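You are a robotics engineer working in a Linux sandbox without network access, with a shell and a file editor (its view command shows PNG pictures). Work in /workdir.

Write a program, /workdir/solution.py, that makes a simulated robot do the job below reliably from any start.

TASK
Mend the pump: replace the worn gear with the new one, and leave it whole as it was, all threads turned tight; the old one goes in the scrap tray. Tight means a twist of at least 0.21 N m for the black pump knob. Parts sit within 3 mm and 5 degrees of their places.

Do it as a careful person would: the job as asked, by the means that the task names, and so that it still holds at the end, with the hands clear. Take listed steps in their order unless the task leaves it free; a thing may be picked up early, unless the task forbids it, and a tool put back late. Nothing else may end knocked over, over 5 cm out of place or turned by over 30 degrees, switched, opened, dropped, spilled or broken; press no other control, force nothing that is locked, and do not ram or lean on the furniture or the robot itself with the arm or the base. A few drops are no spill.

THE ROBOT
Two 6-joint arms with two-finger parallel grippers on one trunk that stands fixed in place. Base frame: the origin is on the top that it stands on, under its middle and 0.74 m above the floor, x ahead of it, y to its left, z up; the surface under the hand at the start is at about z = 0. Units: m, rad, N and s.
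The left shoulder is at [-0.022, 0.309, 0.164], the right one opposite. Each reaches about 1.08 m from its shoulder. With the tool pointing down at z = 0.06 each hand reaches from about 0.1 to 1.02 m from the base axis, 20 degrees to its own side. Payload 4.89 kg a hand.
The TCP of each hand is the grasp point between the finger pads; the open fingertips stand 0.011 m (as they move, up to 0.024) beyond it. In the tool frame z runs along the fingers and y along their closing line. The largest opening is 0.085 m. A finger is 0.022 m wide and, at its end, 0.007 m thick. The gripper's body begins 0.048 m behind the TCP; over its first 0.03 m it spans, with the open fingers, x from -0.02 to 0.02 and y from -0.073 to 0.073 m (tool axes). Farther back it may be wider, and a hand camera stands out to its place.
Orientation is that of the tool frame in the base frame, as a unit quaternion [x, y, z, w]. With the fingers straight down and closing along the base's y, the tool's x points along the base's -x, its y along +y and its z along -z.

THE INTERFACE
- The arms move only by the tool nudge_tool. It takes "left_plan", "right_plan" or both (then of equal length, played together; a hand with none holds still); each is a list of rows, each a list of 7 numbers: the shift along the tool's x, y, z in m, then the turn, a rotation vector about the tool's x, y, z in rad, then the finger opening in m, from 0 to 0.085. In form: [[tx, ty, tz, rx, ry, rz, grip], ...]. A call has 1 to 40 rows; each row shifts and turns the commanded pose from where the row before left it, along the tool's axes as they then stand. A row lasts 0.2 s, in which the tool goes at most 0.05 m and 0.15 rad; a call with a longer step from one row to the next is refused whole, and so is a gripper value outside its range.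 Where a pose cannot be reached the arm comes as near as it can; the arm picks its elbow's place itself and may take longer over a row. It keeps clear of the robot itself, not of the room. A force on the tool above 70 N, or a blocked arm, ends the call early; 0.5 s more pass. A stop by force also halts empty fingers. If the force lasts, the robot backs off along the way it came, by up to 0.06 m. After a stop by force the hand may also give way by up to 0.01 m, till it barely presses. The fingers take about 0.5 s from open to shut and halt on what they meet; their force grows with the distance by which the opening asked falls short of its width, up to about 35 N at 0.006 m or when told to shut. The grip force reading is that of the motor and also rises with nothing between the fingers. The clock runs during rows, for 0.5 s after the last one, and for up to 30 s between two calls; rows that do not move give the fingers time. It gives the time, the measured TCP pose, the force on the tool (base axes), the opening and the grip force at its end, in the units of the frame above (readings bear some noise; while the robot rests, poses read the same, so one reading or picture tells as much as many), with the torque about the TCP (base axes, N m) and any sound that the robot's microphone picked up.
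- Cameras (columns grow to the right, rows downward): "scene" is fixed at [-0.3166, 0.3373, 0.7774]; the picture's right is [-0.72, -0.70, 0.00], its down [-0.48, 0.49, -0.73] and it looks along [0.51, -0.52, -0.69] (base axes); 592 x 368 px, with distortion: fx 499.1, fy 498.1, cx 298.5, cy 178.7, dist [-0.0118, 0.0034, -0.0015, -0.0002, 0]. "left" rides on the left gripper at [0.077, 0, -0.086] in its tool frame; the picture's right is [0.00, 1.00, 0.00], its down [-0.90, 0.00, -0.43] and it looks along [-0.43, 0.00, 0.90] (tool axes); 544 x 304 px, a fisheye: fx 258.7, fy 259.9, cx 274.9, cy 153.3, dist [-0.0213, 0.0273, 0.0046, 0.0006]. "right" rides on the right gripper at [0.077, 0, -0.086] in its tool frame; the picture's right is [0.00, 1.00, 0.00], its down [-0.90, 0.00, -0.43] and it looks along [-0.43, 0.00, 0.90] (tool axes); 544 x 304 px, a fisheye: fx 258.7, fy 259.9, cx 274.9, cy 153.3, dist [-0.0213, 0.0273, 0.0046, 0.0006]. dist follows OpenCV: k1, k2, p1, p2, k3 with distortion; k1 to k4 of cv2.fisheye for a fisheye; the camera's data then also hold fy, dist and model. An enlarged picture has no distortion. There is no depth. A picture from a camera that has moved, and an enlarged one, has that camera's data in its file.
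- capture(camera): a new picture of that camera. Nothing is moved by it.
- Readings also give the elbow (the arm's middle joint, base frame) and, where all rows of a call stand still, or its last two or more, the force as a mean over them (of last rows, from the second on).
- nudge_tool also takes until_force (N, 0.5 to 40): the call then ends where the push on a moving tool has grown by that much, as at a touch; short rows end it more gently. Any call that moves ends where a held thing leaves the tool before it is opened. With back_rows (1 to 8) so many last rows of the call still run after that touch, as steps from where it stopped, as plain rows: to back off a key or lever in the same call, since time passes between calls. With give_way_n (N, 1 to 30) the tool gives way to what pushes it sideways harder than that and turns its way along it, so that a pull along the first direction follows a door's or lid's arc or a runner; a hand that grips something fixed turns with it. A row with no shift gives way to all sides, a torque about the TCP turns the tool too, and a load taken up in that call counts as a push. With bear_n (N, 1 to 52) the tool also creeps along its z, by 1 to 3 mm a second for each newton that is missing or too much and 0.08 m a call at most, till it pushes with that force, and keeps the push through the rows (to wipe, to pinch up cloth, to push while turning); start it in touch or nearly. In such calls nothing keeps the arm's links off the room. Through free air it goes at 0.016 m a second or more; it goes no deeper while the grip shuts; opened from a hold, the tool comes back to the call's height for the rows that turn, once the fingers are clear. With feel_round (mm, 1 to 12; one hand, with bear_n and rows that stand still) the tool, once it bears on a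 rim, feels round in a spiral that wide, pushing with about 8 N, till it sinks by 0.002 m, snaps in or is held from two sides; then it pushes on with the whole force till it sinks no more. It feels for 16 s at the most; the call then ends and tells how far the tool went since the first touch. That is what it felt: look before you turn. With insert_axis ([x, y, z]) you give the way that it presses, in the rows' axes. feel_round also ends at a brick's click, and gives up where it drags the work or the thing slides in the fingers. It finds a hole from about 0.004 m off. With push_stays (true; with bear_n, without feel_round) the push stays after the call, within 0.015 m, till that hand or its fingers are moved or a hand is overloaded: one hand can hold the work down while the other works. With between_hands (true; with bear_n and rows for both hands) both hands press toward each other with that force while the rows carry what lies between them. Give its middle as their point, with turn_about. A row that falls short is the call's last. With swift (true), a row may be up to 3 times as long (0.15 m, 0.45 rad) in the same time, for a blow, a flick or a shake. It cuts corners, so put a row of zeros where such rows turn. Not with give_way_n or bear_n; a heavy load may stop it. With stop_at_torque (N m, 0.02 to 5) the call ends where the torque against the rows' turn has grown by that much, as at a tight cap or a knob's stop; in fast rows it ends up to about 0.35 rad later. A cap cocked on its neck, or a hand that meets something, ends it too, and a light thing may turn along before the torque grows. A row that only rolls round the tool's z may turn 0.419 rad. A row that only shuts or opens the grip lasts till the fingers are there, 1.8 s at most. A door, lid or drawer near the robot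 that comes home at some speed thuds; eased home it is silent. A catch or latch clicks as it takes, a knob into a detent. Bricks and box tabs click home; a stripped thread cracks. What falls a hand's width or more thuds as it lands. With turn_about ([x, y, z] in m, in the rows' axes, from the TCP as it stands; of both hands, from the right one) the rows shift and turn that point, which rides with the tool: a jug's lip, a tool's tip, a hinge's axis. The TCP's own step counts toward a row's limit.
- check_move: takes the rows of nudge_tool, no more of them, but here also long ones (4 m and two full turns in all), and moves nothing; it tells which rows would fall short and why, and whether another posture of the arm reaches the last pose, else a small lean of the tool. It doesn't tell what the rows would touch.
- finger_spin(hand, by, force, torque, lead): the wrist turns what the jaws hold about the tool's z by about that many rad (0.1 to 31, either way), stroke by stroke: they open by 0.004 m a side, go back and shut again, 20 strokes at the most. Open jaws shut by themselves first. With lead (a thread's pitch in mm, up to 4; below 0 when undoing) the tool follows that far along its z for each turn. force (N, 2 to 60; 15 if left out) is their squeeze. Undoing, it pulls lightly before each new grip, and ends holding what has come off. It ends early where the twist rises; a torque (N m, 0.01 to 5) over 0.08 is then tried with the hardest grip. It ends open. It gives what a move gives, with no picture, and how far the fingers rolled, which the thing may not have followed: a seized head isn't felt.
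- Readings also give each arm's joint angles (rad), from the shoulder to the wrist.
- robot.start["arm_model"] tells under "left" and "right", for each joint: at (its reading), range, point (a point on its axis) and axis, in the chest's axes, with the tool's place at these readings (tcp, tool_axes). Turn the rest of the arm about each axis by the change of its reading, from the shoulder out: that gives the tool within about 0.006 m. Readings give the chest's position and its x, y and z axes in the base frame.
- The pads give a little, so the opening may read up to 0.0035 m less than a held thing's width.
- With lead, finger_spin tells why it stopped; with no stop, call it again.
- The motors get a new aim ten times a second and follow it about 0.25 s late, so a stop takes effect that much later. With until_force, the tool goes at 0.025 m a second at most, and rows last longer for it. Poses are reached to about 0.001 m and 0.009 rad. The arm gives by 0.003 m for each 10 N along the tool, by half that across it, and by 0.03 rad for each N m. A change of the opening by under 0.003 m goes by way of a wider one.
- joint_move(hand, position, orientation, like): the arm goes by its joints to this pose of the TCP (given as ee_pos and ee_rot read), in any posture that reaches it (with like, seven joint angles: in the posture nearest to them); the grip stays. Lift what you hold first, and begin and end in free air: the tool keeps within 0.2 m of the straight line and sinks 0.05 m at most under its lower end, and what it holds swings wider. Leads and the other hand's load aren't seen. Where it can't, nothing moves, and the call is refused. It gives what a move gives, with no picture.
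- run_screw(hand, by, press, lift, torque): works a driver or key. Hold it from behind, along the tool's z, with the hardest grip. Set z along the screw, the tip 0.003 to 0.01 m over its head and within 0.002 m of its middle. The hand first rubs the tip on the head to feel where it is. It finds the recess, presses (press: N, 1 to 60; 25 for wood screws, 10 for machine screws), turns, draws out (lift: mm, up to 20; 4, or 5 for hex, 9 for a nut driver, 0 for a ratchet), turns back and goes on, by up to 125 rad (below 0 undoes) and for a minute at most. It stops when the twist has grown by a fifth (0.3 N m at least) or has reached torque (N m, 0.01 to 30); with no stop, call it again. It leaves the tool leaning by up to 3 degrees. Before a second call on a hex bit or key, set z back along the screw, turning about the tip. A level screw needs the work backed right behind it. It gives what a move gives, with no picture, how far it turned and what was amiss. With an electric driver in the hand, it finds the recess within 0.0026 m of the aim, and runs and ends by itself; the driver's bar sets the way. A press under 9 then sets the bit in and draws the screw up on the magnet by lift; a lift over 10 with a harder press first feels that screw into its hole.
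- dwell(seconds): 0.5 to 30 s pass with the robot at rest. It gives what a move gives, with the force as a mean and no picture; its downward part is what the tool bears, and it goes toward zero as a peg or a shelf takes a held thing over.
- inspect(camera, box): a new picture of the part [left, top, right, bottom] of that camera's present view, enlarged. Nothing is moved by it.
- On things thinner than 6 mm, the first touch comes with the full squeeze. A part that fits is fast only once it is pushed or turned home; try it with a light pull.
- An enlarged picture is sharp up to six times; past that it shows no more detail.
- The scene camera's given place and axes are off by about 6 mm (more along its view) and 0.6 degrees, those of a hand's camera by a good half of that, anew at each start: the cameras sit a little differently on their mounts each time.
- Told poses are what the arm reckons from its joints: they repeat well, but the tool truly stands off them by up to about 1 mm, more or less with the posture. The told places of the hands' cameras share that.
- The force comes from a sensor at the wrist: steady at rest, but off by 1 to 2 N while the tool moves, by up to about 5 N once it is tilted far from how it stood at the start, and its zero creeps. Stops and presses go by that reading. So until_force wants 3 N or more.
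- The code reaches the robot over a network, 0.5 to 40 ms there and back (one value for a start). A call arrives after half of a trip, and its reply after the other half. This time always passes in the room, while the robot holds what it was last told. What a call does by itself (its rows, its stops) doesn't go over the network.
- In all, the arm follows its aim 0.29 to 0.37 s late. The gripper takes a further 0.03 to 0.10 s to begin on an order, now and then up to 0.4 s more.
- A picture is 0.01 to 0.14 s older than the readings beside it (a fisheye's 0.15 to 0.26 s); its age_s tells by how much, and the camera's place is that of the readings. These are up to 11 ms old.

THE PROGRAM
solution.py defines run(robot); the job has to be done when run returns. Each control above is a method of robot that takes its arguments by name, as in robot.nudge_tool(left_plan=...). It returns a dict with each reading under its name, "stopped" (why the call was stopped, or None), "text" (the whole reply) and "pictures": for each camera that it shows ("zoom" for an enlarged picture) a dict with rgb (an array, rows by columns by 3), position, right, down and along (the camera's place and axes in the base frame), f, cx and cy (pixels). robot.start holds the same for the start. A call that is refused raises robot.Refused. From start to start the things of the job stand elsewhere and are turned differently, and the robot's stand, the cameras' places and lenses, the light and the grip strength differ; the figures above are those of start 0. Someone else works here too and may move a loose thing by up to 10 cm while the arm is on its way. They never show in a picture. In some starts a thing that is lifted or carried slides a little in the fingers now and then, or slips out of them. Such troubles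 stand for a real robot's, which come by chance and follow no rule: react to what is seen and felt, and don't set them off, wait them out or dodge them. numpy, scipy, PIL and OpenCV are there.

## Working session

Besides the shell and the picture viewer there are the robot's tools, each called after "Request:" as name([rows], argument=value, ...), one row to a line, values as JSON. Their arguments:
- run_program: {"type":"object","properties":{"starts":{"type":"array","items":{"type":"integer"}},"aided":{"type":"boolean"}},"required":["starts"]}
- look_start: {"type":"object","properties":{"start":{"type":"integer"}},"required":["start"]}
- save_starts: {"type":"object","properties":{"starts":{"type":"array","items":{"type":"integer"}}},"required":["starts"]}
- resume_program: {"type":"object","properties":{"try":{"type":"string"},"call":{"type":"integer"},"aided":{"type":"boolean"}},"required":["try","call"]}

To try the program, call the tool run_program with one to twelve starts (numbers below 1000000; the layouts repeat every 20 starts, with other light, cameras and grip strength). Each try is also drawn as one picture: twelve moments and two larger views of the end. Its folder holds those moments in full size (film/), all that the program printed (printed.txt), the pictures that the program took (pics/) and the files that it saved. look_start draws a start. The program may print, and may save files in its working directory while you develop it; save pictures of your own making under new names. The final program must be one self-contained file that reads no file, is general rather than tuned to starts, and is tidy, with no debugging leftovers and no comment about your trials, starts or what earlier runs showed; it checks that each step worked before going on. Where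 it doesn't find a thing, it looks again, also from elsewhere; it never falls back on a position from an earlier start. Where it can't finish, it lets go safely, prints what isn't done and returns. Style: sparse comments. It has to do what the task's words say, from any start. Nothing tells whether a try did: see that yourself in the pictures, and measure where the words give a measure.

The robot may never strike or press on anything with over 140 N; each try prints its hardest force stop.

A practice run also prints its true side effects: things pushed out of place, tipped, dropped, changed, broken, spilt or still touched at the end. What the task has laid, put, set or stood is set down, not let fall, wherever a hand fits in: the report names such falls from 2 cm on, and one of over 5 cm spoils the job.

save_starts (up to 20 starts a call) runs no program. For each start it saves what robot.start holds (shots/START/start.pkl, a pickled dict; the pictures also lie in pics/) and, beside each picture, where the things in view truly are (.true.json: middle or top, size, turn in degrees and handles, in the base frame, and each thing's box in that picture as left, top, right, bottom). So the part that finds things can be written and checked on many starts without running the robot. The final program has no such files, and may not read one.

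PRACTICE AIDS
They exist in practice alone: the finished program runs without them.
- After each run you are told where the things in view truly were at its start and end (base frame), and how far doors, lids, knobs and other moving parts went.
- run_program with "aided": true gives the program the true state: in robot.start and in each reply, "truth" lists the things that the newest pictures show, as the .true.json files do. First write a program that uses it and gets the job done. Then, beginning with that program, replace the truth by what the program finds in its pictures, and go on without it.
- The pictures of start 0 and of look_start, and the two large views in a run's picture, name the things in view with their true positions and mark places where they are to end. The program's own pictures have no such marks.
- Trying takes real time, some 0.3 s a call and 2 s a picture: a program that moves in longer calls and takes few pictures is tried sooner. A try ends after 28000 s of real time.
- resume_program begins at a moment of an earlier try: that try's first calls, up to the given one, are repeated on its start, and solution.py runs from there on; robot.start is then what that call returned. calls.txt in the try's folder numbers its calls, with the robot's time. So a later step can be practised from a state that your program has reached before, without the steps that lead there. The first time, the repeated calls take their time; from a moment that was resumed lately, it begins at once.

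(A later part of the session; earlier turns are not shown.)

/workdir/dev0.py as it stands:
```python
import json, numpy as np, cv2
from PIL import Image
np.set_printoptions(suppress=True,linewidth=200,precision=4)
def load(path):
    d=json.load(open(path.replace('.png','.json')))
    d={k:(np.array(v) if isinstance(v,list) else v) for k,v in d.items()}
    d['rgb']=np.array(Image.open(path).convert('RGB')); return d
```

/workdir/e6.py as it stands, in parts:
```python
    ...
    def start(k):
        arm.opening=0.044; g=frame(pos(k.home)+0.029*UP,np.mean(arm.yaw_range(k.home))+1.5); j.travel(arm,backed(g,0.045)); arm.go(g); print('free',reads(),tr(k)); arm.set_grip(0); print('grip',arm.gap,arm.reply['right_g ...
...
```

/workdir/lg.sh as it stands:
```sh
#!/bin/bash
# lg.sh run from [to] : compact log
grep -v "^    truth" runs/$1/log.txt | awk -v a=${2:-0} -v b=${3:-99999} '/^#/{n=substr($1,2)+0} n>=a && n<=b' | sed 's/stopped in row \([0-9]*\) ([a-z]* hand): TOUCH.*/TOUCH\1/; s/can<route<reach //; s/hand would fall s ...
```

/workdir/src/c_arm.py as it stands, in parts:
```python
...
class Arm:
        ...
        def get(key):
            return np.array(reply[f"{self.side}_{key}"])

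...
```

```bash
cd /workdir && cat mock.py; ls runs/ | tail -20; ls runs/013_start13 runs/013_start13/pics | head -30; ./lg.sh 013_start13 280 420
```

```text
import sys,pickle,glob,os,time
from dev0 import *
s=int(sys.argv[1])
exec(open('solution.py').read().replace("open('log.txt', 'w')","open('/tmp/log.txt','w')"))
W=(0.032,0.0125,0.056,0.039,0.024)
class R:
    class Refused(Exception): pass
    def __init__(r):
        r.start=pickle.load(open(f'shots/{s}/start.pkl','rb')); r.T={}; r.gap={}; r.t=0; r.pull=0; r.n=0
        for a in('left','right'):
            T=frame(r.start[a+'_ee_pos']); T[:3,:3]=Rot.from_quat(r.start[a+'_ee_rot']).as_matrix(); r.T[a]=T; r.gap[a]=0.085
    def reply(r,stopped=None,fz=0,tw=0):
        d=dict(stopped=stopped,time=r.t,text='',left_elbow=[0,0,0])
        for a,T in r.T.items():
            H=T@np.diag([-1.,1,-1,1]); arm=[x for x in JOB.arms if x.side==a][0]; m=np.mean(arm.yaw_range(H)); y=m+wrap(yaw_of(H)-m)
            d.update({a+'_ee_pos':pos(T),a+'_ee_rot':Rot.from_matrix(T[:3,:3]).as_quat(),a+'_finger_gap':r.gap[a],a+'_joint angles':[y*arm.sign,0,0,0,0,0,0],a+'_contact_force':[0,0,fz],a+'_torque':[0,0,tw]})
        return d
    def nudge_tool(r,**k):
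        a='left' if 'left_plan' in k else 'right'; st=None; fz=tw=0; w=who(3)+who(5)
        for row in k[a+'_plan']:
            assert np.linalg.norm(row[:3])<=0.05 and (np.linalg.norm(row[3:6])<=0.15 or (abs(row[5])<=0.419 and not any(row[3:5]))),row
            r.T[a]=moved(r.T[a],np.array(row[:6])); r.t+=0.2
            if row[6]>0: r.gap[a]=row[6]
            elif r.gap[a] not in W: r.gap[a]=min(W,key=lambda x:min(abs(x+d-r.gap[a]) for d in (0.012 if x==0.032 else 1,0.014 if x>0.05 else 0.02)) if abs(r.gap[a]-0.044)>1e-6 else abs(x-(0.032 if 'regrip' in w else 0.024)))
        r.t+=0.5
        if 'until_force' in k and('set_down' in w or 'seat' in w): st='touch'; r.T[a]=shifted(r.T[a],(0.008 if 'set_down' in w else 0.005)*UP)*1 if np.array(k[a+'_plan'])[0,2]>0 else r.T[a]
        
        if 'stop_at_torque' in k: r.n+=1; st='torque' if r.n%8 in(7,0) else None
        elif 'fit_knob' in w and 'regrip' not in w: tw=0.5
        return r.reply(st,fz,tw)
    def check_move(r,**k):
        a='left' if 'left_plan' in k else 'right'; T=r.T[a]; ok=True
        for row in k[a+'_plan']:
            for i in range(1,6):
                Wr=apply(moved(T,np.array(row[:6])*i/5),-0.242*UP); ok&=min(apart(Wr,[.06,y]) for y in(.42,-.42))>0.232
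            T=moved(T,np.array(row[:6]))
        return dict(text='ok' if ok else 'short')
    def capture(r,camera): return dict(pictures={camera:load(sorted(f for f in glob.glob(f'runs/009_start{s}/pics/*_{camera}.png') if '000_' not in f)[0])})
    def inspect(r,camera,box): return dict(pictures={'zoom':load('runs/008_start1/pics/141_zoom.png')})
match=lambda v,sh,near,reach:(0.9,frame(near,[yaw_of(t.pose) for t in JOB.things if t.shape is sh][0] if sh is COVER else 0))
refine=lambda v,sh,pose,*a:(0.9,pose)
calibrate=lambda v,sh,poses:(np.zeros(6),[moved(JOB.pump.pose,[e*STUD_OUT,0,COVER_Z,0,0,0]) for e in(-1,1)],[1])
Job.redness_round=lambda *a:1
_v=Arm.view
def view(a,p):
    v=_v(a,p); _c=np.eye(4); _a=np.radians(25.5); _c[:3,:3]=np.c_[[0,1,0],[-np.cos(_a),0,-np.sin(_a)],[-np.sin(_a),0,np.cos(_a)]]; _c[:3,3]=[0.077,0,-0.086]; v.hand=v.told@inv(_c)@np.diag([-1.,1,-1,1]); return v
Arm.view=view
_i=Job.__init__
def init(j,r):
    global JOB; JOB=j; _i(j,r)
Job.__init__=init
_sd=Bench.set_down
def sd(b,arm,*a):
    p=arm.load; h=arm.grip.hand; ok=_sd(b,arm,*a); print('  ',arm.side,p.shape.name,ok,'w%.0f'%(arm.grip.width*1000),F(p.pose),'pick',F(h),'place %.0f %.0f'%(np.degrees(yaw_of(arm.aim)),np.degrees(tilt_of(arm.aim))),'t%.0f n%d cpu%.0f'%(_T[0],_n[0],time.time()-_t0)); return ok
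Bench.set_down=sd
def loc(b,p,unmoved=False):
    if tilt_of(p.pose)<0.6: b.settle(p,frame(p.middle()*[1,1,0],yaw_of(p.pose)))
    b.located=p
Bench.locate=loc
if len(sys.argv)>2:
    def work(j):
        j.survey(); rng=np.random.default_rng(int(sys.argv[2]))
        for part,tilts in ((j.knobs[0],[(0,PI),(0,PI/2),(0,.82)]),(j.new_gear,[(0,2.13),(0,PI/2)]),(j.cover,[(0,PI),(PI/2,0)])):
            for roll,tilt in tilts:
                while 1:
                    p=pos(j.pump.pose)+np.r_[rng.uniform(-.16,.16,2),0]
                    part.pose=shifted(part.shape.on_ground(moved(frame(0,rng.uniform(0,7)),[0,0,0,roll,tilt,0])),p); X=part.points()
                    if min(t.distance(X).min() for t in j.others(part))>0.003 and j.table.margin(X).min()>-0.02 and j.table.room(X).min()>0: break
                print(part.shape.name,F(part.pose))
                try: j.fetch(part); j.set_aside(j.main,j.pump)
                except Failed as f: print('FAILED',f); [setattr(a,'load',None) for a in j.arms]
        j.todo=[]
    Job.work=work
run(R())
009_start16
009_start3
009_start5
009_start7
010_start0
010_start1
010_start14
010_start7
011_start2
011_start4
011_start6
011_start8
012_start1
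012_start10
012_start7
012_start9
013_start0
013_start13
013_start16
013_start3
runs/013_start13:
calls.txt
data.pkl
film
film.png
log.txt
pics
printed.txt
solution.py

runs/013_start13/pics:
000_left.json
000_left.png
000_right.json
000_right.png
000_scene.json
000_scene.png
007_right.json
007_right.png
012_left.json
012_left.png
019_zoom.json
019_zoom.png
023_zoom.json
023_zoom.png
026_zoom.json
026_zoom.png
030_zoom.json
030_zoom.png
089_right.json
#283 t532 r play<go<make_way | [330.2 -300.3 599.2] y0.1 t0.1 u0.00 gap59.1 f[-0.5 -0. 0.9] tw-0.02 
#285 t537 l play<go<reach | [137.9 111.8 90.9] y0.2 t34.4 u0.00 gap59.1 f[-0.3 0.6 -0.6] tw-0.06 elb [0.04, 0.469] [0.047, 0.47]
#286 t538 l play<go<grasp | [150.2 112.1 72.6] y0.2 t34.3 u0.00 gap59.1 f[-0.4 1.1 -0.4] tw-0.06 elb [0.048, 0.437] [0.054, 0.439]
#287 t540 l play<feel<grasp | [149.9 111.6 32.8] y0.2 t34.4 u0.00 gap59.1 f[0.1 0.9 -0.5] tw-0.05 elb [0.07, 0.362] [0.077, 0.363]
#288 t541 l play<go<grasp | [149.9 111.7 32.8] y0.2 t34.4 u0.00 gap59.1 f[-0. 0.5 -0.3] tw-0.02 elb [0.07, 0.362] [0.077, 0.363]
#289 t542 l play<set_grip<grasp | [150. 111.6 32.9] y0.7 t34.4 u0.01 gap38.0 f[-0. 0.6 -0.1] tw-0.02 elb [0.07, 0.362] [0.077, 0.364]
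#290 t543 l play<feel<lift | [150. 112.2 45.2] y0.7 t34.4 u0.01 gap38.0 f[-0.4 0.8 -1.2] tw-0.04 elb [0.063, 0.387] [0.069, 0.388]
#292 t549 l play<go<reach | [148.4 178.3 37.3] y45.6 t58.3 u0.80 gap38.0 f[-0.3 1.2 2.6] tw0.06 elb [0.026, 0.407] [0.025, 0.414]
#293 t550 l play<feel<set_down | [149.1 178.3 22.8] y45.6 t58.4 u0.80 gap38.0 f[0.1 1.1 4.2] tw0.13 TOUCH5
#294 t551 l play<set_grip<release | [149. 178.3 22.7] y45.6 t58.4 u0.80 gap53.6 f[-0. 1.4 3. ] tw0.05 elb [0.059, 0.413] [0.058, 0.42]
#295 t552 l play<go<release | [148.8 178.5 46.2] y45.6 t58.3 u0.80 gap53.6 f[-0.2 1.2 1.9] tw0.09 {'left hand out of reach, approached as far as the arm can': "row 2 (row 2: the arm wou
#296 t553 l play<go<make_way | [148.8 178.5 46.1] y45.4 t58.4 u0.79 gap53.6 f[-0.4 1.5 2. ] tw0.13 {'left hand out of reach, approached as far as the arm can': "row 1 (row 1: the arm wo
#297 t554 l play<go<make_way | [148.8 178.5 46.1] y45.6 t58.4 u0.80 gap53.6 f[-0.4 1.5 2.1] tw0.14 {'left hand out of reach, approached as far as the arm can': "row 1 (row 1: the arm wo
 no right row 3, 4 (row 3: the arm would meet the other arm; short by 0.056 m and 0.0 rad; 
 (2 refusals)
#300 t555 l play<go<make_way | [148.8 178.5 46.1] y45.6 t58.4 u0.80 gap53.6 f[-0.3 1.4 2. ] tw0.11 {'left hand out of reach, approached as far as the arm can': "row 1 (row 1: the arm wo
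#302 t560 r play<go<reach | [101.3 66.5 165.8] y69.6 t0.4 u1.22 gap85.1 f[0.4 0.1 0.6] tw-0.01 
#304 t560 l play<go<make_way | [148.9 178.6 46.1] y45.4 t58.4 u0.79 gap53.6 f[-0.4 1.6 2.7] tw0.11 {'left hand out of reach, approached as far as the arm can': "row 1 (row 1: the arm wo
#306 t564 r play<go<reach | [225.8 100.2 165.4] y141.0 t0.3 u2.46 gap85.1 f[-0. -0.1 0.6] tw0.00 
#308 t564 l play<go<make_way | [149. 178.5 46.1] y45.6 t58.4 u0.80 gap53.6 f[-0.2 1.4 2.4] tw0.07 {'left hand out of reach, approached as far as the arm can': "row 1 (row 1: the arm wou
 no right row 2, 3 (row 2: the arm would meet the other arm; short by 0.026 m and 0.244 rad
 (2 refusals)
#311 t565 l play<go<make_way | [149. 178.5 46.1] y45.6 t58.4 u0.80 gap53.6 f[-0.3 1.8 2.4] tw0.13 {'left hand out of reach, approached as far as the arm can': "row 1 (row 1: the arm wou
#312 t566 l play<go<make_way | [149. 178.5 46.1] y45.4 t58.4 u0.79 gap53.6 f[0. 1.4 2.2] tw0.07 {'left hand out of reach, approached as far as the arm can': "row 1 (row 1: the arm would
#314 t569 r play<go<reach | [199.7 165.2 216.3] y175.1 t0.3 u3.06 gap85.1 f[0.6 -0.2 0.3] tw-0.01 
#316 t570 l play<go<make_way | [148.9 178.5 46.1] y45.6 t58.4 u0.80 gap53.6 f[-0.2 1.2 2.6] tw0.05 {'left hand out of reach, approached as far as the arm can': "row 1 (row 1: the arm wo
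#318 t573 r play<go<reach | [154.4 111.5 216.3] y103.6 t0.1 u1.81 gap85.1 f[0.3 0.4 0.1] tw-0.01 
 fit_freely fit_freely<locate<fetch #319 new gear n4 spot [139.92 169.92 16.55] -> 0.74 [139.6 172.7 -0.3] y160.1 t0.5 axis [-0.01 0.01 1. ] mid [139.59 172.76 7.22]
 true: [([0.139, 0.173, 0.018], -164.0, 0)]
#320 t590 l play<go<make_way | [148.9 178.5 46.1] y45.6 t58.4 u0.80 gap53.6 f[-0.4 1.1 1.9] tw0.09 {'left hand out of reach, approached as far as the arm can': "row 1 (row 1: the arm wo
 no right row 3, 4, 5 (row 3: the arm would meet the other arm; short by 0.032 m and 0.0 ra
 (2 refusals)
#323 t591 l play<go<make_way | [149. 178.5 46.1] y45.6 t58.4 u0.80 gap53.6 f[-0.3 1. 2.3] tw0.07 {'left hand out of reach, approached as far as the arm can': "row 1 (row 1: the arm woul
 no right row 3, 4, 5 (row 3: the arm would meet the other arm; short by 0.03 m and 0.122 r
 (2 refusals)
#326 t592 l play<go<make_way | [148.9 178.5 46.1] y45.4 t58.4 u0.79 gap53.6 f[-0.5 1.6 2.2] tw0.14 {'left hand out of reach, approached as far as the arm can': "row 1 (row 1: the arm wo
 no right row 3, 4, 5 (row 3: the arm would meet the other arm; short by 0.013 m and 0.052 
 (2 refusals)
#329 t593 l play<go<make_way | [149. 178.5 46.1] y45.6 t58.4 u0.80 gap53.6 f[-0.7 1.3 2.1] tw0.12 {'left hand out of reach, approached as far as the arm can': "row 1 (row 1: the arm wou
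 no right row 3, 4, 5 (row 3: the arm would meet the other arm; short by 0.026 m and 0.209 
 (2 refusals)
#332 t594 l play<go<make_way | [148.9 178.5 46.1] y45.6 t58.4 u0.80 gap53.6 f[-0.6 1.1 2.2] tw0.10 {'left hand out of reach, approached as far as the arm can': "row 1 (row 1: the arm wo
 no right row 3, 4, 5 (row 3: the arm would meet the other arm; short by 0.042 m and 0.349 
 (2 refusals)
#335 t594 l play<go<make_way | [149. 178.5 46.1] y45.6 t58.4 u0.80 gap53.6 f[-0.4 1.1 2.2] tw0.08 {'left hand out of reach, approached as far as the arm can': "row 1 (row 1: the arm wou
 no right row 3, 4, 5 (row 3: the arm would meet the other arm; short by 0.036 m and 0.436 
 (2 refusals)
#338 t595 l play<go<make_way | [148.9 178.5 46.1] y45.6 t58.4 u0.80 gap53.6 f[-0.7 1.4 2.2] tw0.14 {'left hand out of reach, approached as far as the arm can': "row 1 (row 1: the arm wo
 no right row 3, 4, 5 (row 3: the arm would meet the other arm; short by 0.059 m and 0.716 
 (2 refusals)
#341 t596 l play<go<make_way | [148.9 178.5 46.1] y45.6 t58.4 u0.80 gap53.6 f[-0.8 1.8 2.5] tw0.17 {'left hand out of reach, approached as far as the arm can': "row 1 (row 1: the arm wo
 no right row 3, 4, 5 (row 3: the arm would meet the other arm; short by 0.051 m and 0.838 
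 (2 refusals)
#344 t597 l play<go<make_way | [149. 178.5 46.1] y45.6 t58.4 u0.80 gap53.6 f[-0.5 1.8 2. ] tw0.15 {'left hand out of reach, approached as far as the arm can': "row 1 (row 1: the arm wou
 no right row 2, 3, 4, 5 (row 2: the arm would meet the other arm; short by 0.004 m and 0.0
 (2 refusals)
#347 t598 l play<go<make_way | [148.9 178.5 46.1] y45.4 t58.4 u0.79 gap53.6 f[0. 1.7 2.2] tw0.11 {'left hand out of reach, approached as far as the arm can': "row 1 (row 1: the arm woul
#348 t599 l play<go<make_way | [149. 178.5 46.1] y45.6 t58.4 u0.80 gap53.6 f[-0.3 1.5 2.2] tw0.11 {'left hand out of reach, approached as far as the arm can': "row 1 (row 1: the arm wou
 no right row 2, 3, 4, 5 (row 2: the arm would meet the other arm; short by 0.009 m and 0.1
 (2 refusals)
#351 t600 l play<go<make_way | [148.9 178.5 46.1] y45.4 t58.4 u0.79 gap53.6 f[-0.4 1.6 2. ] tw0.13 {'left hand out of reach, approached as far as the arm can': "row 1 (row 1: the arm wo
 no right row 3, 4, 5 (row 3: the arm would meet the other arm; short by 0.036 m and 0.0 ra
 (2 refusals)
#354 t601 l play<go<make_way | [148.9 178.5 46.1] y45.6 t58.4 u0.80 gap53.6 f[-0.5 1.7 1.8] tw0.15 {'left hand out of reach, approached as far as the arm can': "row 1 (row 1: the arm wo
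 no right row 2, 3, 4, 5 (row 2: the arm would meet the other arm; short by 0.007 m and 0.1
 (2 refusals)
#357 t602 l play<go<make_way | [149. 178.5 46.1] y45.6 t58.4 u0.80 gap53.6 f[-0.1 1.3 2.2] tw0.08 {'left hand out of reach, approached as far as the arm can': "row 1 (row 1: the arm wou
 no right row 3, 4, 5 (row 3: the arm would meet the other arm; short by 0.033 m and 0.122 
 (2 refusals)
#360 t602 l play<go<make_way | [148.9 178.5 46.1] y45.6 t58.4 u0.80 gap53.6 f[-0.6 1.7 2.2] tw0.16 {'left hand out of reach, approached as far as the arm can': "row 1 (row 1: the arm wo
 no right row 3, 4, 5 (row 3: the arm would meet the other arm; short by 0.014 m and 0.052 
 (2 refusals)
#363 t603 l play<go<make_way | [149. 178.5 46.1] y45.6 t58.4 u0.80 gap53.6 f[-0.1 1.8 2.3] tw0.12 {'left hand out of reach, approached as far as the arm can': "row 1 (row 1: the arm wou
 no right row 3, 4, 5 (row 3: the arm would meet the other arm; short by 0.029 m and 0.209 
 (2 refusals)
#366 t604 l play<go<make_way | [148.9 178.5 46.1] y45.6 t58.4 u0.80 gap53.6 f[0. 1.5 2.5] tw0.08 {'left hand out of reach, approached as far as the arm can': "row 1 (row 1: the arm woul
 no right row 3, 4, 5 (row 3: the arm would meet the other arm; short by 0.045 m and 0.332 
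 (2 refusals)
#369 t605 l play<go<make_way | [149. 178.5 46.1] y45.6 t58.4 u0.80 gap53.6 f[-0.5 1.2 2.5] tw0.10 {'left hand out of reach, approached as far as the arm can': "row 1 (row 1: the arm wou
 no right row 3, 4, 5 (row 3: the arm would meet the other arm; short by 0.041 m and 0.454 
 (2 refusals)
#372 t606 l play<go<make_way | [148.9 178.5 46.1] y45.6 t58.4 u0.80 gap53.6 f[-0.2 1.4 2.4] tw0.10 {'left hand out of reach, approached as far as the arm can': "row 1 (row 1: the arm wo
 no right row 3, 4, 5 (row 3: the arm would meet the other arm; short by 0.064 m and 0.698 
 (2 refusals)
#375 t607 l play<go<make_way | [148.9 178.5 46.1] y45.6 t58.4 u0.80 gap53.6 f[0.1 1.5 2. ] tw0.08 {'left hand out of reach, approached as far as the arm can': "row 1 (row 1: the arm wou
 no right row 4, 5, 6 (row 4: the arm would meet the other arm; short by 0.058 m and 0.838 
 (2 refusals)
#378 t608 l play<go<make_way | [149. 178.5 46.1] y45.6 t58.4 u0.80 gap53.6 f[-0.1 1.6 2.3] tw0.10 {'left hand out of reach, approached as far as the arm can': "row 1 (row 1: the arm wou
 no right row 3, 4, 5, 6 (row 3: the arm would meet the other arm; short by 0.005 m and 0.0
 (2 refusals)
#381 t609 l play<go<make_way | [148.9 178.5 46.1] y45.4 t58.4 u0.79 gap53.6 f[-0.1 1.6 2.4] tw0.10 {'left hand out of reach, approached as far as the arm can': "row 1 (row 1: the arm wo
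#382 t610 l play<go<make_way | [149. 178.5 46.1] y45.4 t58.4 u0.79 gap53.6 f[0. 1.3 2.6] tw0.06 {'left hand out of reach, approached as far as the arm can': "row 1 (row 1: the arm would
 no right row 2, 3, 4, 5 (row 2: the arm would meet the other arm; short by 0.009 m and 0.1
 (2 refusals)
#385 t611 l play<go<make_way | [148.9 178.5 46.1] y45.4 t58.4 u0.79 gap53.6 f[-0.3 1.3 2.3] tw0.09 {'left hand out of reach, approached as far as the arm can': "row 1 (row 1: the arm wo
 no right row 2, 3, 4, 5 (row 2: the arm would meet the other arm; short by 0.008 m and 0.1
 (2 refusals)
#388 t613 l play<go<make_way | [149. 178.5 46.1] y45.6 t58.4 u0.80 gap53.6 f[-0.5 1.6 2.6] tw0.13 {'left hand out of reach, approached as far as the arm can': "row 1 (row 1: the arm wou
 no right row 3, 4, 5 (row 3: the arm would meet the other arm; short by 0.032 m and 0.0 ra
 (2 refusals)
#391 t614 l play<go<make_way | [148.9 178.5 46.1] y45.4 t58.4 u0.79 gap53.6 f[-0.4 1.2 2.3] tw0.08 {'left hand out of reach, approached as far as the arm can': "row 1 (row 1: the arm wo
 no right row 3, 4, 5 (row 3: the arm would meet the other arm; short by 0.03 m and 0.122 r
 (2 refusals)
#394 t614 l play<go<make_way | [148.9 178.5 46.1] y45.6 t58.4 u0.80 gap53.6 f[-0.2 1.6 2.1] tw0.10 {'left hand out of reach, approached as far as the arm can': "row 1 (row 1: the arm wo
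 no right row 3, 4, 5 (row 3: the arm would meet the other arm; short by 0.013 m and 0.052 
 (2 refusals)
#397 t615 l play<go<make_way | [149. 178.5 46.1] y45.6 t58.4 u0.80 gap53.6 f[-0.3 1.3 2.2] tw0.08 {'left hand out of reach, approached as far as the arm can': "row 1 (row 1: the arm wou
 no right row 3, 4, 5 (row 3: the arm would meet the other arm; short by 0.026 m and 0.209 
 (2 refusals)
#400 t616 l play<go<make_way | [148.9 178.5 46.1] y45.6 t58.4 u0.80 gap53.6 f[-0.4 1.4 2.4] tw0.09 {'left hand out of reach, approached as far as the arm can': "row 1 (row 1: the arm wo
 no right row 3, 4, 5 (row 3: the arm would meet the other arm; short by 0.042 m and 0.349 
 (2 refusals)
#403 t617 l play<go<make_way | [149. 178.5 46.1] y45.6 t58.4 u0.80 gap53.6 f[-0.4 1.5 2.7] tw0.09 {'left hand out of reach, approached as far as the arm can': "row 1 (row 1: the arm wou
 no right row 3, 4, 5 (row 3: the arm would meet the other arm; short by 0.036 m and 0.436 
 (2 refusals)
#406 t618 l play<go<make_way | [148.9 178.5 46.1] y45.6 t58.4 u0.80 gap53.6 f[-0.1 1.4 2.3] tw0.07 {'left hand out of reach, approached as far as the arm can': "row 1 (row 1: the arm wo
 no right row 3, 4, 5 (row 3: the arm would meet the other arm; short by 0.059 m and 0.716 
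 (2 refusals)
#409 t619 l play<go<make_way | [149. 178.5 46.1] y45.6 t58.4 u0.80 gap53.6 f[-0.3 1.4 2.4] tw0.08 {'left hand out of reach, approached as far as the arm can': "row 1 (row 1: the arm wou
 no right row 3, 4, 5 (row 3: the arm would meet the other arm; short by 0.051 m and 0.838 
 (2 refusals)
#412 t620 l play<go<make_way | [148.9 178.5 46.1] y45.4 t58.4 u0.79 gap53.6 f[-0.6 1.4 2.6] tw0.10 {'left hand out of reach, approached as far as the arm can': "row 1 (row 1: the arm wo
 no right row 2, 3, 4, 5 (row 2: the arm would meet the other arm; short by 0.004 m and 0.0
 (2 refusals)
#415 t621 l play<go<make_way | [149. 178.5 46.1] y45.6 t58.4 u0.80 gap53.6 f[-0.6 1.4 2.2] tw0.10 {'left hand out of reach, approached as far as the arm can': "row 1 (row 1: the arm wou
#416 t622 l play<go<make_way | [148.9 178.5 46.1] y45.4 t58.4 u0.79 gap53.6 f[-0.6 1.5 2.5] tw0.11 {'left hand out of reach, approached as far as the arm can': "row 1 (row 1: the arm wo
 no right row 2, 3, 4, 5 (row 2: the arm would meet the other arm; short by 0.009 m and 0.1
 (2 refusals)
#419 t622 l play<go<make_way | [149. 178.5 46.1] y45.6 t58.4 u0.80 gap53.6 f[-0.5 1.7 2.6] tw0.12 {'left hand out of reach, approached as far as the arm can': "row 1 (row 1: the arm wou
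 no right row 3, 4, 5 (row 3: the arm would meet the other arm; short by 0.036 m and 0.0 ra
```

```bash
cd /workdir && grep -E "^#(291|292|295|296)" runs/013_start13/log.txt | cut -c1-600; echo; grep -n "^29[0-6]\b" runs/013_start13/calls.txt | cut -c1-400; head -3 runs/013_start13/calls.txt | cut -c1-300; python - <<'E'
import pickle
s=pickle.load(open('/workdir/shots/13/start.pkl','rb'))
import pprint; pprint.pprint(s['arm_model'],width=200)
print(s.keys())
E
```

```text
#292 t549 l play<go<reach | [148.4 178.3  37.3] y45.6 t58.3 u0.80 gap38.0 f[-0.3  1.2  2.6] tw0.06   elb [0.026, 0.407] [0.025, 0.414]
#295 t552 l play<go<release | [148.8 178.5  46.2] y45.6 t58.3 u0.80 gap53.6 f[-0.2  1.2  1.9] tw0.09  {'left hand out of reach, approached as far as the arm can': "row 2 (row 2: the arm would meet the robot's body; short by 0.025 m and 0.0 rad)"} elb [0.007, 0.404] [0.006, 0.411]
#296 t553 l play<go<make_way | [148.8 178.5  46.1] y45.4 t58.4 u0.79 gap53.6 f[-0.4  1.5  2. ] tw0.13  {'left hand out of reach, approached as far as the arm can': "row 1 (row 1: the arm would meet the robot's body; short by 0.045 m and 0.0 rad)"} elb [0.008, 0.404] [0.008, 0.411]

290:290 543.3 s nudge_tool
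291:291 543.5 s check_move
292:292 548.7 s nudge_tool
293:293 550.3 s nudge_tool
294:294 551.3 s nudge_tool
295:295 552.3 s nudge_tool
296:296 553.1 s nudge_tool
1 1.2 s nudge_tool
2 2.6 s nudge_tool
3 6.4 s nudge_tool
{'left': {'at': [-0.58137, 0.0377, 0.0, 1.66243, 1.6996, 1.57097, -0.58137],
          'axis': [[0.0, 0.0, -1.0], [-0.5491, 0.8358, 0.0], [0.0, 0.0, 0.0], [-0.5491, 0.8358, 0.0], [0.5491, -0.8358, 0.0], [0.8358, 0.5491, -0.0005], [0.0005, 0.0002, 1.0]],
          'point': [[0.06, 0.42, 0.0], [0.1358, 0.3047, 0.0], [0.1358, 0.3047, 0.0], [0.0772, 0.423, 0.4247], [0.4021, 0.6364, 0.3742], [0.4719, 0.5303, 0.3742], [0.5554, 0.5852, 0.2741]],
          'range': [[-2.96706, 2.96706], [-1.65806, 1.95477], [0.0, 0.0], [0.03491, 2.86234], [-1.15192, 4.76475], [-2.96706, 2.96706], [-3.05433, 3.05433]],
          'slides': [False, False, False, False, False, False, False],
          'tcp': [0.5553, 0.5851, 0.1321],
          'tool_axes': [[-1.0, 0.0001, 0.0005], [0.0001, 1.0, -0.0002], [-0.0005, -0.0002, -1.0]]},
 'right': {'at': [0.69586, 0.11083, 0.0, 1.51233, 1.62385, 1.5708, 0.69586],
           'axis': [[0.0, 0.0, 1.0], [-0.6411, 0.7675, 0.0], [0.0, 0.0, 0.0], [-0.6411, 0.7675, 0.0], [0.6411, -0.7675, 0.0], [-0.7675, -0.6411, -0.0006], [0.0004, 0.0004, -1.0]],
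           'point': [[0.06, -0.42, 0.0], [-0.0285, -0.3141, 0.0], [-0.0285, -0.3141, 0.0], [0.0916, -0.3845, 0.4224], [0.392, -0.1335, 0.4019], [0.3106, -0.0361, 0.4019], [0.3874, 0.0281, 0.3019]],
           'range': [[-2.96706, 2.96706], [-1.65806, 1.95477], [0.0, 0.0], [0.03491, 2.86234], [-1.15192, 4.76475], [-2.96706, 2.96706], [-3.05433, 3.05433]],
           'slides': [False, False, False, False, False, False, False],
           'tcp': [0.3875, 0.0281, 0.1599],
           'tool_axes': [[-1.0, 0.0, -0.0004], [0.0, 1.0, 0.0004], [0.0004, 0.0004, -1.0]]}}
dict_keys(['stopped', 'text', 'time', 'left_ee_pos', 'left_ee_rot', 'left_contact_force', 'left_torque', 'left_finger_gap', 'left_grip_force', 'left_joint angles', 'left_elbow', 'right_ee_pos', 'right_ee_rot', 'right_contact_force', 'right_torque', 'right_finger_gap', 'right_grip_force', 'right_joint angles', 'right_elbow', 'chest position', 'chest axes', 'pictures', 'arm_model'])
```

```bash
cd /workdir && W=260 ./lg.sh 013_start0 | tail -40
```

```text
#27 t44 r play<go<reach | [229. -169.7 144.7] y-130.7 t0.2 u-2.28 gap44.4 f[0.5 0.8 -0.7] tw0.00 
#28 t46 r play<go<reach | [229.7 -171.4 144.5] y-138.5 t0.1 u-2.42 gap44.4 f[0.4 0.2 0.2] tw0.00 
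#29 t48 r play<feel<come_to_knob | [229.9 -171.4 99.7] y-138.5 t0.1 u-2.42 gap44.4 f[0.6 0.6 -0.1] tw0.00 
#33 t55 r play<unscrew<remove_knob | [229.6 -171.2 100.9] y-162.3 t0.3 u3.45 gap30.8 f[1.3 -0.6 -2.9] tw0.01 
#38 t66 r play<unscrew<remove_knob | [229.8 -171. 101. ] y-162.3 t0.2 u3.45 gap31.2 f[1.2 -0.5 -0.5] tw-0.04 
#42 t76 r play<unscrew<remove_knob | [229.9 -171.1 102.7] y-162.1 t0.1 u3.45 gap31.6 f[1. 0.3 0.4] tw-0.05 
#46 t86 r play<unscrew<remove_knob | [229.5 -171.1 103.5] y-162.3 t0.3 u3.45 gap31.2 f[0.8 -0.1 -1.5] tw-0.03 
#50 t97 r play<unscrew<remove_knob | [229.7 -171. 104.9] y-162.2 t0.0 u3.45 gap30.8 f[1.7 -0.5 0.1] tw-0.02 
#55 t108 r play<unscrew<remove_knob | [230. -171.1 105. ] y-162.4 t0.3 u3.45 gap30.8 f[1.2 0.4 -2.8] tw0.01 
#60 t120 r play<unscrew<remove_knob | [229.8 -171.1 105.9] y-162.3 t0.2 u3.45 gap31.2 f[0.3 0.1 -0.5] tw-0.01 
#62 t123 r play<feel<lift | [229.5 -171.2 126.2] y-162.3 t0.2 u3.45 gap31.2 f[0.2 0.6 -0.6] tw0.00 
 DROP take off the first knob 22 51
#64 t130 r play<go<reach | [240.1 -81.1 135. ] y31.6 t0.3 u0.55 gap0.0 f[0.4 0.3 -0.3] tw0.01 
#65 t132 r play<go<lose_load | [240.1 -81.4 135.9] y31.6 t0.3 u0.55 gap0.0 f[0.3 0.3 -0.4] tw0.02 
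#66 t133 r play<go<after_slip | [239.7 -81.7 185.4] y31.6 t0.3 u0.55 gap0.0 f[0.3 -0.1 -0.2] tw-0.01 
#68 t136 r play<go<reach | [329.5 -240.2 420.1] y0.1 t16.0 u0.00 gap85.2 f[0.4 -0.5 0.1] tw-0.04 
#71 t139 r play<go<reach | [330. -30.3 420.3] y0.0 t25.7 u0.00 gap85.2 f[0.8 -0.1 0.8] tw-0.06 
 spots likely_spots<locate<after_slip #72 knob [(array([8., -700., 48.]), 0.44), (array([80., 340., 12.]), 0.39), (array([276., -700., 48.]), 0.38), (array([200., -700., 48.]), 0.37), (array([236., -700., 48.]), 0.37), (array([456., -700., 48.]), 0.37)]
#74 t144 r play<go<reach | [285.3 -32.4 210.9] y-109.8 t0.1 u-1.92 gap85.2 f[0.6 0.3 -0.4] tw0.01 
#77 t148 r play<go<reach | [160.9 -68. 209.3] y-38.2 t0.2 u-0.67 gap85.2 f[0.2 0.5 -0.1] tw0.00 
#80 t151 r play<go<reach | [155.7 -196.4 209.1] y33.4 t0.0 u0.58 gap85.2 f[0.3 -0. -0.2] tw0.00 
#83 t154 r play<go<reach | [276.8 -242.2 210.1] y105.0 t0.1 u1.83 gap85.2 f[0.2 0.2 -0.3] tw0.02 
 fit_freely fit_freely<locate<after_slip #84 knob n4 spot [248. -136. 60.] -> 0.87 [245.6 -133.8 93.6] y125.1 t178.9 axis [-0.01 -0.02 -1. ] mid [245.51 -134.11 78.31]
 true: [([0.23, -0.069, 0.082], -90.0, 0), ([0.246, -0.134, 0.082], 72.0, 180)]
#86 t174 r play<go<reach | [250.8 -154.4 156.9] y105.1 t34.1 u1.83 gap52.4 f[1.7 0.1 -1. ] tw0.12 
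#87 t175 r play<go<grasp | [247.3 -141.6 139.4] y105.2 t34.6 u1.84 gap52.4 f[1.8 0.3 -0.6] tw0.14 
#88 t177 r play<feel<grasp | [247.5 -141.9 99.3] y104.9 t34.5 u1.83 gap52.4 f[1.7 0.1 -1.3] tw0.12 
#89 t179 r play<go<grasp | [247.5 -141.9 99.2] y104.9 t34.5 u1.83 gap52.4 f[1.3 0.3 -1.1] tw0.08 
#90 t180 r play<set_grip<grasp | [247.5 -141.9 99.2] y104.9 t34.5 u1.83 gap31.6 f[1.2 0.3 -0.8] tw0.08 
#91 t181 r play<feel<lift | [247.3 -141.6 110.9] y104.9 t34.5 u1.83 gap31.6 f[1.5 0.7 -1.6] tw0.09 
 no right row 9, 10 (row 9: the arm would meet the robot's body; short by 0.004 m and 0.017
 (10 refusals)
#103 t189 r play<go<reach | [69.1 -134.7 38. ] y-164.9 t55.7 u3.40 gap31.6 f[1.4 1.9 0.3] tw-0.20 
#104 t191 r play<feel<set_down | [69.5 -134.4 23.7] y-164.9 t55.8 u3.40 gap31.6 f[1.2 3. 1.1] tw-0.23 TOUCH5
#105 t192 r play<set_grip<release | [69.5 -134.4 23.7] y-164.9 t55.8 u3.40 gap46.4 f[1.4 2.6 0.3] tw-0.26 
#106 t193 r play<go<release | [69.2 -134.3 73.7] y-164.9 t55.8 u3.40 gap46.4 f[1.4 2.1 0.3] tw-0.26 
 no right row 2, 3, 4, 5, 6, 7, 8, 9, 10 (row 2: the arm would meet the robot's body; short
 (2 refusals)
#109 t196 r play<go<withdraw | [69.7 -135. 300.3] y-165.1 t55.7 u3.40 gap44.4 f[1.3 2. 0.3] tw-0.24 
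#110 t197 l play<go<withdraw | [329.8 299.7 599.8] y-0.0 t0.2 u0.00 gap85.2 f[-0. -0.1 0.7] tw0.00 elb [-0.059, 0.407] [-0.059, 0.414]
```

```bash
cd /workdir && ls runs/013_start3/film runs/013_start16/film; python - <<'E'
import json,glob
for s in (3,16,0,13):
    t=json.load(open(f'shots/{s}/pics/000_scene.true.json'))
    t=t if isinstance(t,list) else t.get('things',t)
    for x in t: print(s,{k:v for k,v in x.items() if k!='box'})
E
cat runs/013_start3/printed.txt runs/013_start16/printed.txt
```

```text
runs/013_start16/film:
00_0s.png
01_25s.png
02_65s.png
03_88s.png
04_111s.png
05_137s.png
06_201s.png
07_250s.png
08_312s.png
09_393s.png
10_561s.png
11_651s.png

runs/013_start3/film:
00_0s.png
01_24s.png
02_66s.png
03_88s.png
04_111s.png
05_138s.png
06_204s.png
07_255s.png
08_334s.png
09_416s.png
10_585s.png
11_679s.png
3 {'name': 'new gear', 'centre': [0.109, -0.188, 0.018], 'size': [0.039, 0.038, 0.036], 'yaw': 152.0, 'tilt': 0, 'foot_top_z': [0.0, 0.036]}
3 {'name': 'white pump cover', 'centre': [0.23, -0.07, 0.058], 'size': [0.132, 0.056, 0.024], 'yaw': -90.0, 'tilt': 0, 'foot_top_z': [0.046, 0.07]}
3 {'name': 'black pump knob', 'centre': [0.23, -0.019, 0.082], 'size': [0.032, 0.032, 0.023], 'yaw': -90.0, 'tilt': 0, 'foot_top_z': [0.07, 0.093]}
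3 {'name': 'black pump knob', 'centre': [0.23, -0.121, 0.082], 'size': [0.032, 0.032, 0.023], 'yaw': -90.0, 'tilt': 0, 'foot_top_z': [0.07, 0.093]}
3 {'name': 'scrap tray', 'top': [0.23, 0.2, 0.004], 'size': [0.124, 0.094], 'yaw': -87.0}
3 {'name': 'leaflet', 'centre': [0.481, -0.047, 0.133], 'size': [0.42, 0.193, 0.265], 'yaw': -72.0, 'tilt': 0, 'foot_top_z': [0.0, 0.265]}
3 {'name': 'scrap tray', 'centre': [0.23, 0.2, 0.014], 'size': [0.13, 0.1, 0.028], 'yaw': -87.0, 'tilt': 0, 'foot_top_z': [0.0, 0.028]}
3 {'name': 'grease carton', 'centre': [0.56, 0.36, 0.02], 'size': [0.15, 0.045, 0.04], 'yaw': -82.0, 'tilt': 0, 'foot_top_z': [0.0, 0.04]}
16 {'name': 'new gear', 'centre': [0.105, -0.262, 0.018], 'size': [0.039, 0.038, 0.036], 'yaw': -103.0, 'tilt': 0, 'foot_top_z': [0.0, 0.036]}
16 {'name': 'white pump cover', 'centre': [0.13, -0.07, 0.058], 'size': [0.132, 0.056, 0.024], 'yaw': -90.0, 'tilt': 0, 'foot_top_z': [0.046, 0.07]}
16 {'name': 'black pump knob', 'centre': [0.13, -0.019, 0.082], 'size': [0.032, 0.032, 0.023], 'yaw': -90.0, 'tilt': 0, 'foot_top_z': [0.07, 0.093]}
16 {'name': 'black pump knob', 'centre': [0.13, -0.121, 0.082], 'size': [0.032, 0.032, 0.023], 'yaw': -90.0, 'tilt': 0, 'foot_top_z': [0.07, 0.093]}
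16 {'name': 'scrap tray', 'top': [0.13, 0.2, 0.004], 'size': [0.124, 0.094], 'yaw': -87.0}
16 {'name': 'leaflet', 'centre': [0.427, -0.139, 0.133], 'size': [0.42, 0.193, 0.265], 'yaw': -80.0, 'tilt': 0, 'foot_top_z': [0.0, 0.265]}
0 {'name': 'new gear', 'centre': [0.193, -0.345, 0.018], 'size': [0.039, 0.038, 0.036], 'yaw': 46.0, 'tilt': 0, 'foot_top_z': [0.0, 0.036]}
0 {'name': 'white pump cover', 'centre': [0.23, -0.12, 0.058], 'size': [0.132, 0.056, 0.024], 'yaw': -90.0, 'tilt': 0, 'foot_top_z': [0.046, 0.07]}
0 {'name': 'black pump knob', 'centre': [0.23, -0.069, 0.082], 'size': [0.032, 0.032, 0.023], 'yaw': -90.0, 'tilt': 0, 'foot_top_z': [0.07, 0.093]}
0 {'name': 'black pump knob', 'centre': [0.23, -0.171, 0.082], 'size': [0.032, 0.032, 0.023], 'yaw': -90.0, 'tilt': 0, 'foot_top_z': [0.07, 0.093]}
0 {'name': 'scrap tray', 'top': [0.23, 0.15, 0.004], 'size': [0.124, 0.094], 'yaw': -87.0}
0 {'name': 'leaflet', 'centre': [0.416, -0.117, 0.133], 'size': [0.42, 0.193, 0.265], 'yaw': -90.0, 'tilt': 0, 'foot_top_z': [0.0, 0.265]}
0 {'name': 'scrap tray', 'centre': [0.23, 0.15, 0.014], 'size': [0.13, 0.1, 0.028], 'yaw': -87.0, 'tilt': 0, 'foot_top_z': [0.0, 0.028]}
13 {'name': 'new gear', 'centre': [0.186, 0.133, 0.018], 'size': [0.039, 0.038, 0.036], 'yaw': 172.0, 'tilt': 0, 'foot_top_z': [0.0, 0.036]}
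13 {'name': 'white pump cover', 'centre': [0.28, 0.08, 0.058], 'size': [0.132, 0.056, 0.024], 'yaw': -90.0, 'tilt': 0, 'foot_top_z': [0.046, 0.07]}
13 {'name': 'black pump knob', 'centre': [0.28, 0.131, 0.082], 'size': [0.032, 0.032, 0.023], 'yaw': -90.0, 'tilt': 0, 'foot_top_z': [0.07, 0.093]}
13 {'name': 'black pump knob', 'centre': [0.28, 0.029, 0.082], 'size': [0.032, 0.032, 0.023], 'yaw': -90.0, 'tilt': 0, 'foot_top_z': [0.07, 0.093]}
13 {'name': 'scrap tray', 'top': [0.28, 0.35, 0.004], 'size': [0.124, 0.094], 'yaw': -87.0}
13 {'name': 'grease carton', 'centre': [0.61, 0.51, 0.02], 'size': [0.15, 0.045, 0.04], 'yaw': -82.0, 'tilt': 0, 'foot_top_z': [0.0, 0.04]}
13 {'name': 'leaflet', 'centre': [0.564, 0.191, 0.133], 'size': [0.42, 0.193, 0.265], 'yaw': -83.0, 'tilt': 0, 'foot_top_z': [0.0, 0.265]}
SLIP knob #66 [ 228.8 -125.    98.1] y-169.2 t0.1
SLIP knob #139 [237.8   7.6  84. ] y96.5 t0.2
SLIP cover #168 [ 352.2 -179.6   22.5] y90.1 t0.2
SLIP worn gear #195 [230.3 -86.1  52.9] y71.9 t0.1
Stopped: the cover could not be picked up
Not done: fit the cover; fit and tighten the first knob; fit and tighten the second knob; check the result
calls 425 robot s 679 real s 1071
SLIP knob #64 [ 129.5 -121.7   94.5] y-140.5 t0.1
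SLIP knob #137 [231.6 -65.9  23.1] y-61.7 t0.0
SLIP cover #166 [179.2   0.1  84.5] y89.7 t0.3
SLIP worn gear #220 [189.1 -94.4  57.9] y107.7 t0.3
Stopped: the worn gear could not be picked up
Not done: put the worn gear in the tray; fit the new gear; fit the cover; fit and tighten the first knob; fit and tighten the second knob; check the result
calls 343 robot s 651 real s 1026
```

View /workdir/runs/013_start3/film.png

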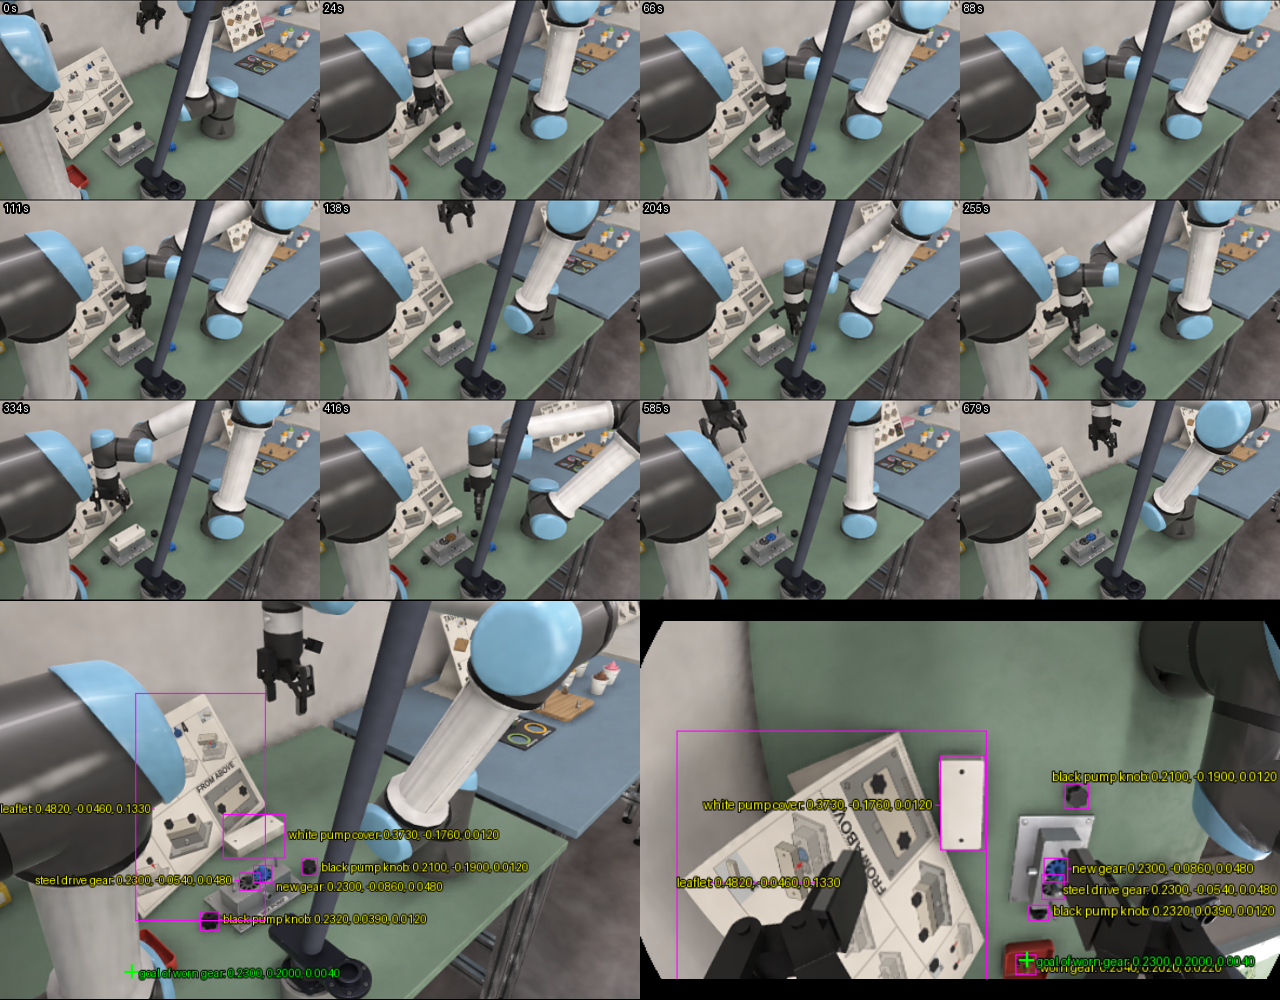

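```bash
cd /workdir && cat dev0.py dev1.py | head -70; ls runs/ | tr '\n' ' '
```

```text
import json, numpy as np, cv2
from PIL import Image
np.set_printoptions(suppress=True,linewidth=200,precision=4)
def load(path):
    d=json.load(open(path.replace('.png','.json')))
    d={k:(np.array(v) if isinstance(v,list) else v) for k,v in d.items()}
    d['rgb']=np.array(Image.open(path).convert('RGB')); return d
from dev0 import *
exec(open('/workdir/src/a_head.py').read()+open('/workdir/src/b_vision.py').read())
def draw(view,shape,pose,scale=1,im=None):
    im=cv2.resize(view.rgb,None,fx=scale,fy=scale,interpolation=cv2.INTER_CUBIC) if im is None else im
    e=Edges(view,shape.look(view.rgb),shape,pose,0.0004)
    for p,q,w in zip(view.project(apply(pose,e.X)),e.uv,e.weight):
        cv2.circle(im,tuple(int(v) for v in np.round(((p+.5)*scale-.5))),1,(255,0,0) if w>0.25 else (255,255,0),-1)
    return im
def grid(ims,cols,out='/tmp/a.png'):
    h=max(i.shape[0] for i in ims); w=max(i.shape[1] for i in ims); rows=-(-len(ims)//cols)
    M=np.zeros((rows*h,cols*w,3),np.uint8)
    for k,i in enumerate(ims): M[k//cols*h:k//cols*h+i.shape[0],k%cols*w:k%cols*w+i.shape[1]]=i
    Image.fromarray(M).save(out)
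FL=np.diag([-1.,1,-1,1])
_c=np.eye(4); _a=np.radians(25.5); _c[:3,:3]=np.c_[[0,1,0],[-np.cos(_a),0,-np.sin(_a)],[-np.sin(_a),0,np.cos(_a)]]; _c[:3,3]=[0.077,0,-0.086]
def hand_of(v): return v.told@inv(_c)@FL
def fmt(T): return '%s rot %s'%((pos(T)*1000).round(2),np.degrees(Rot.from_matrix(T[:3,:3]).as_euler('ZYX'))[::-1].round(2))
exec(open('/workdir/src/b2_scene.py').read().split("FLIP =")[0])
def tint_of(path): return table_tint(load(path)['rgb'][...,:3])
def V(path,mount=np.zeros(6),gap=0.085,tint=None,hand=None):
    v=View(load(path),mount,None,gap,tint); v.hand=hand_of(v) if hand is None else hand; return v
def outline(view,shape,pose,im=None,col=(255,0,0)):
    im=view.rgb.copy() if im is None else im
    m=outline_mask(view,shape,pose)
    cv2.drawContours(im,cv2.findContours(m,cv2.RETR_LIST,cv2.CHAIN_APPROX_NONE)[0],-1,col,1)
    return im
def crease_im(view,shape,pose):
    im=view.rgb.copy(); g=edge_gaps(view.rgb).min(0)==0; im[g]=(im[g]*0.4+[0,150,150]).astype(np.uint8)
    sight=unit(apply(inv(pose),view.eye)-shape.middle); X,_=shape.creases(*np.round(10*sight))
    for u in view.project(apply(pose,X)): cv2.circle(im,(int(round(u[0])),int(round(u[1]))),1,(255,255,0),-1)
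    return im
002_start1 003_start1 004_start1 005_start0 005_start1 006_start1 007_start1 008_start1 009_start0 009_start1 009_start12 009_start13 009_start14 009_start15 009_start16 009_start3 009_start5 009_start7 010_start0 010_start1 010_start14 010_start7 011_start2 011_start4 011_start6 011_start8 012_start1 012_start10 012_start7 012_start9 013_start0 013_start13 013_start16 013_start3 
```

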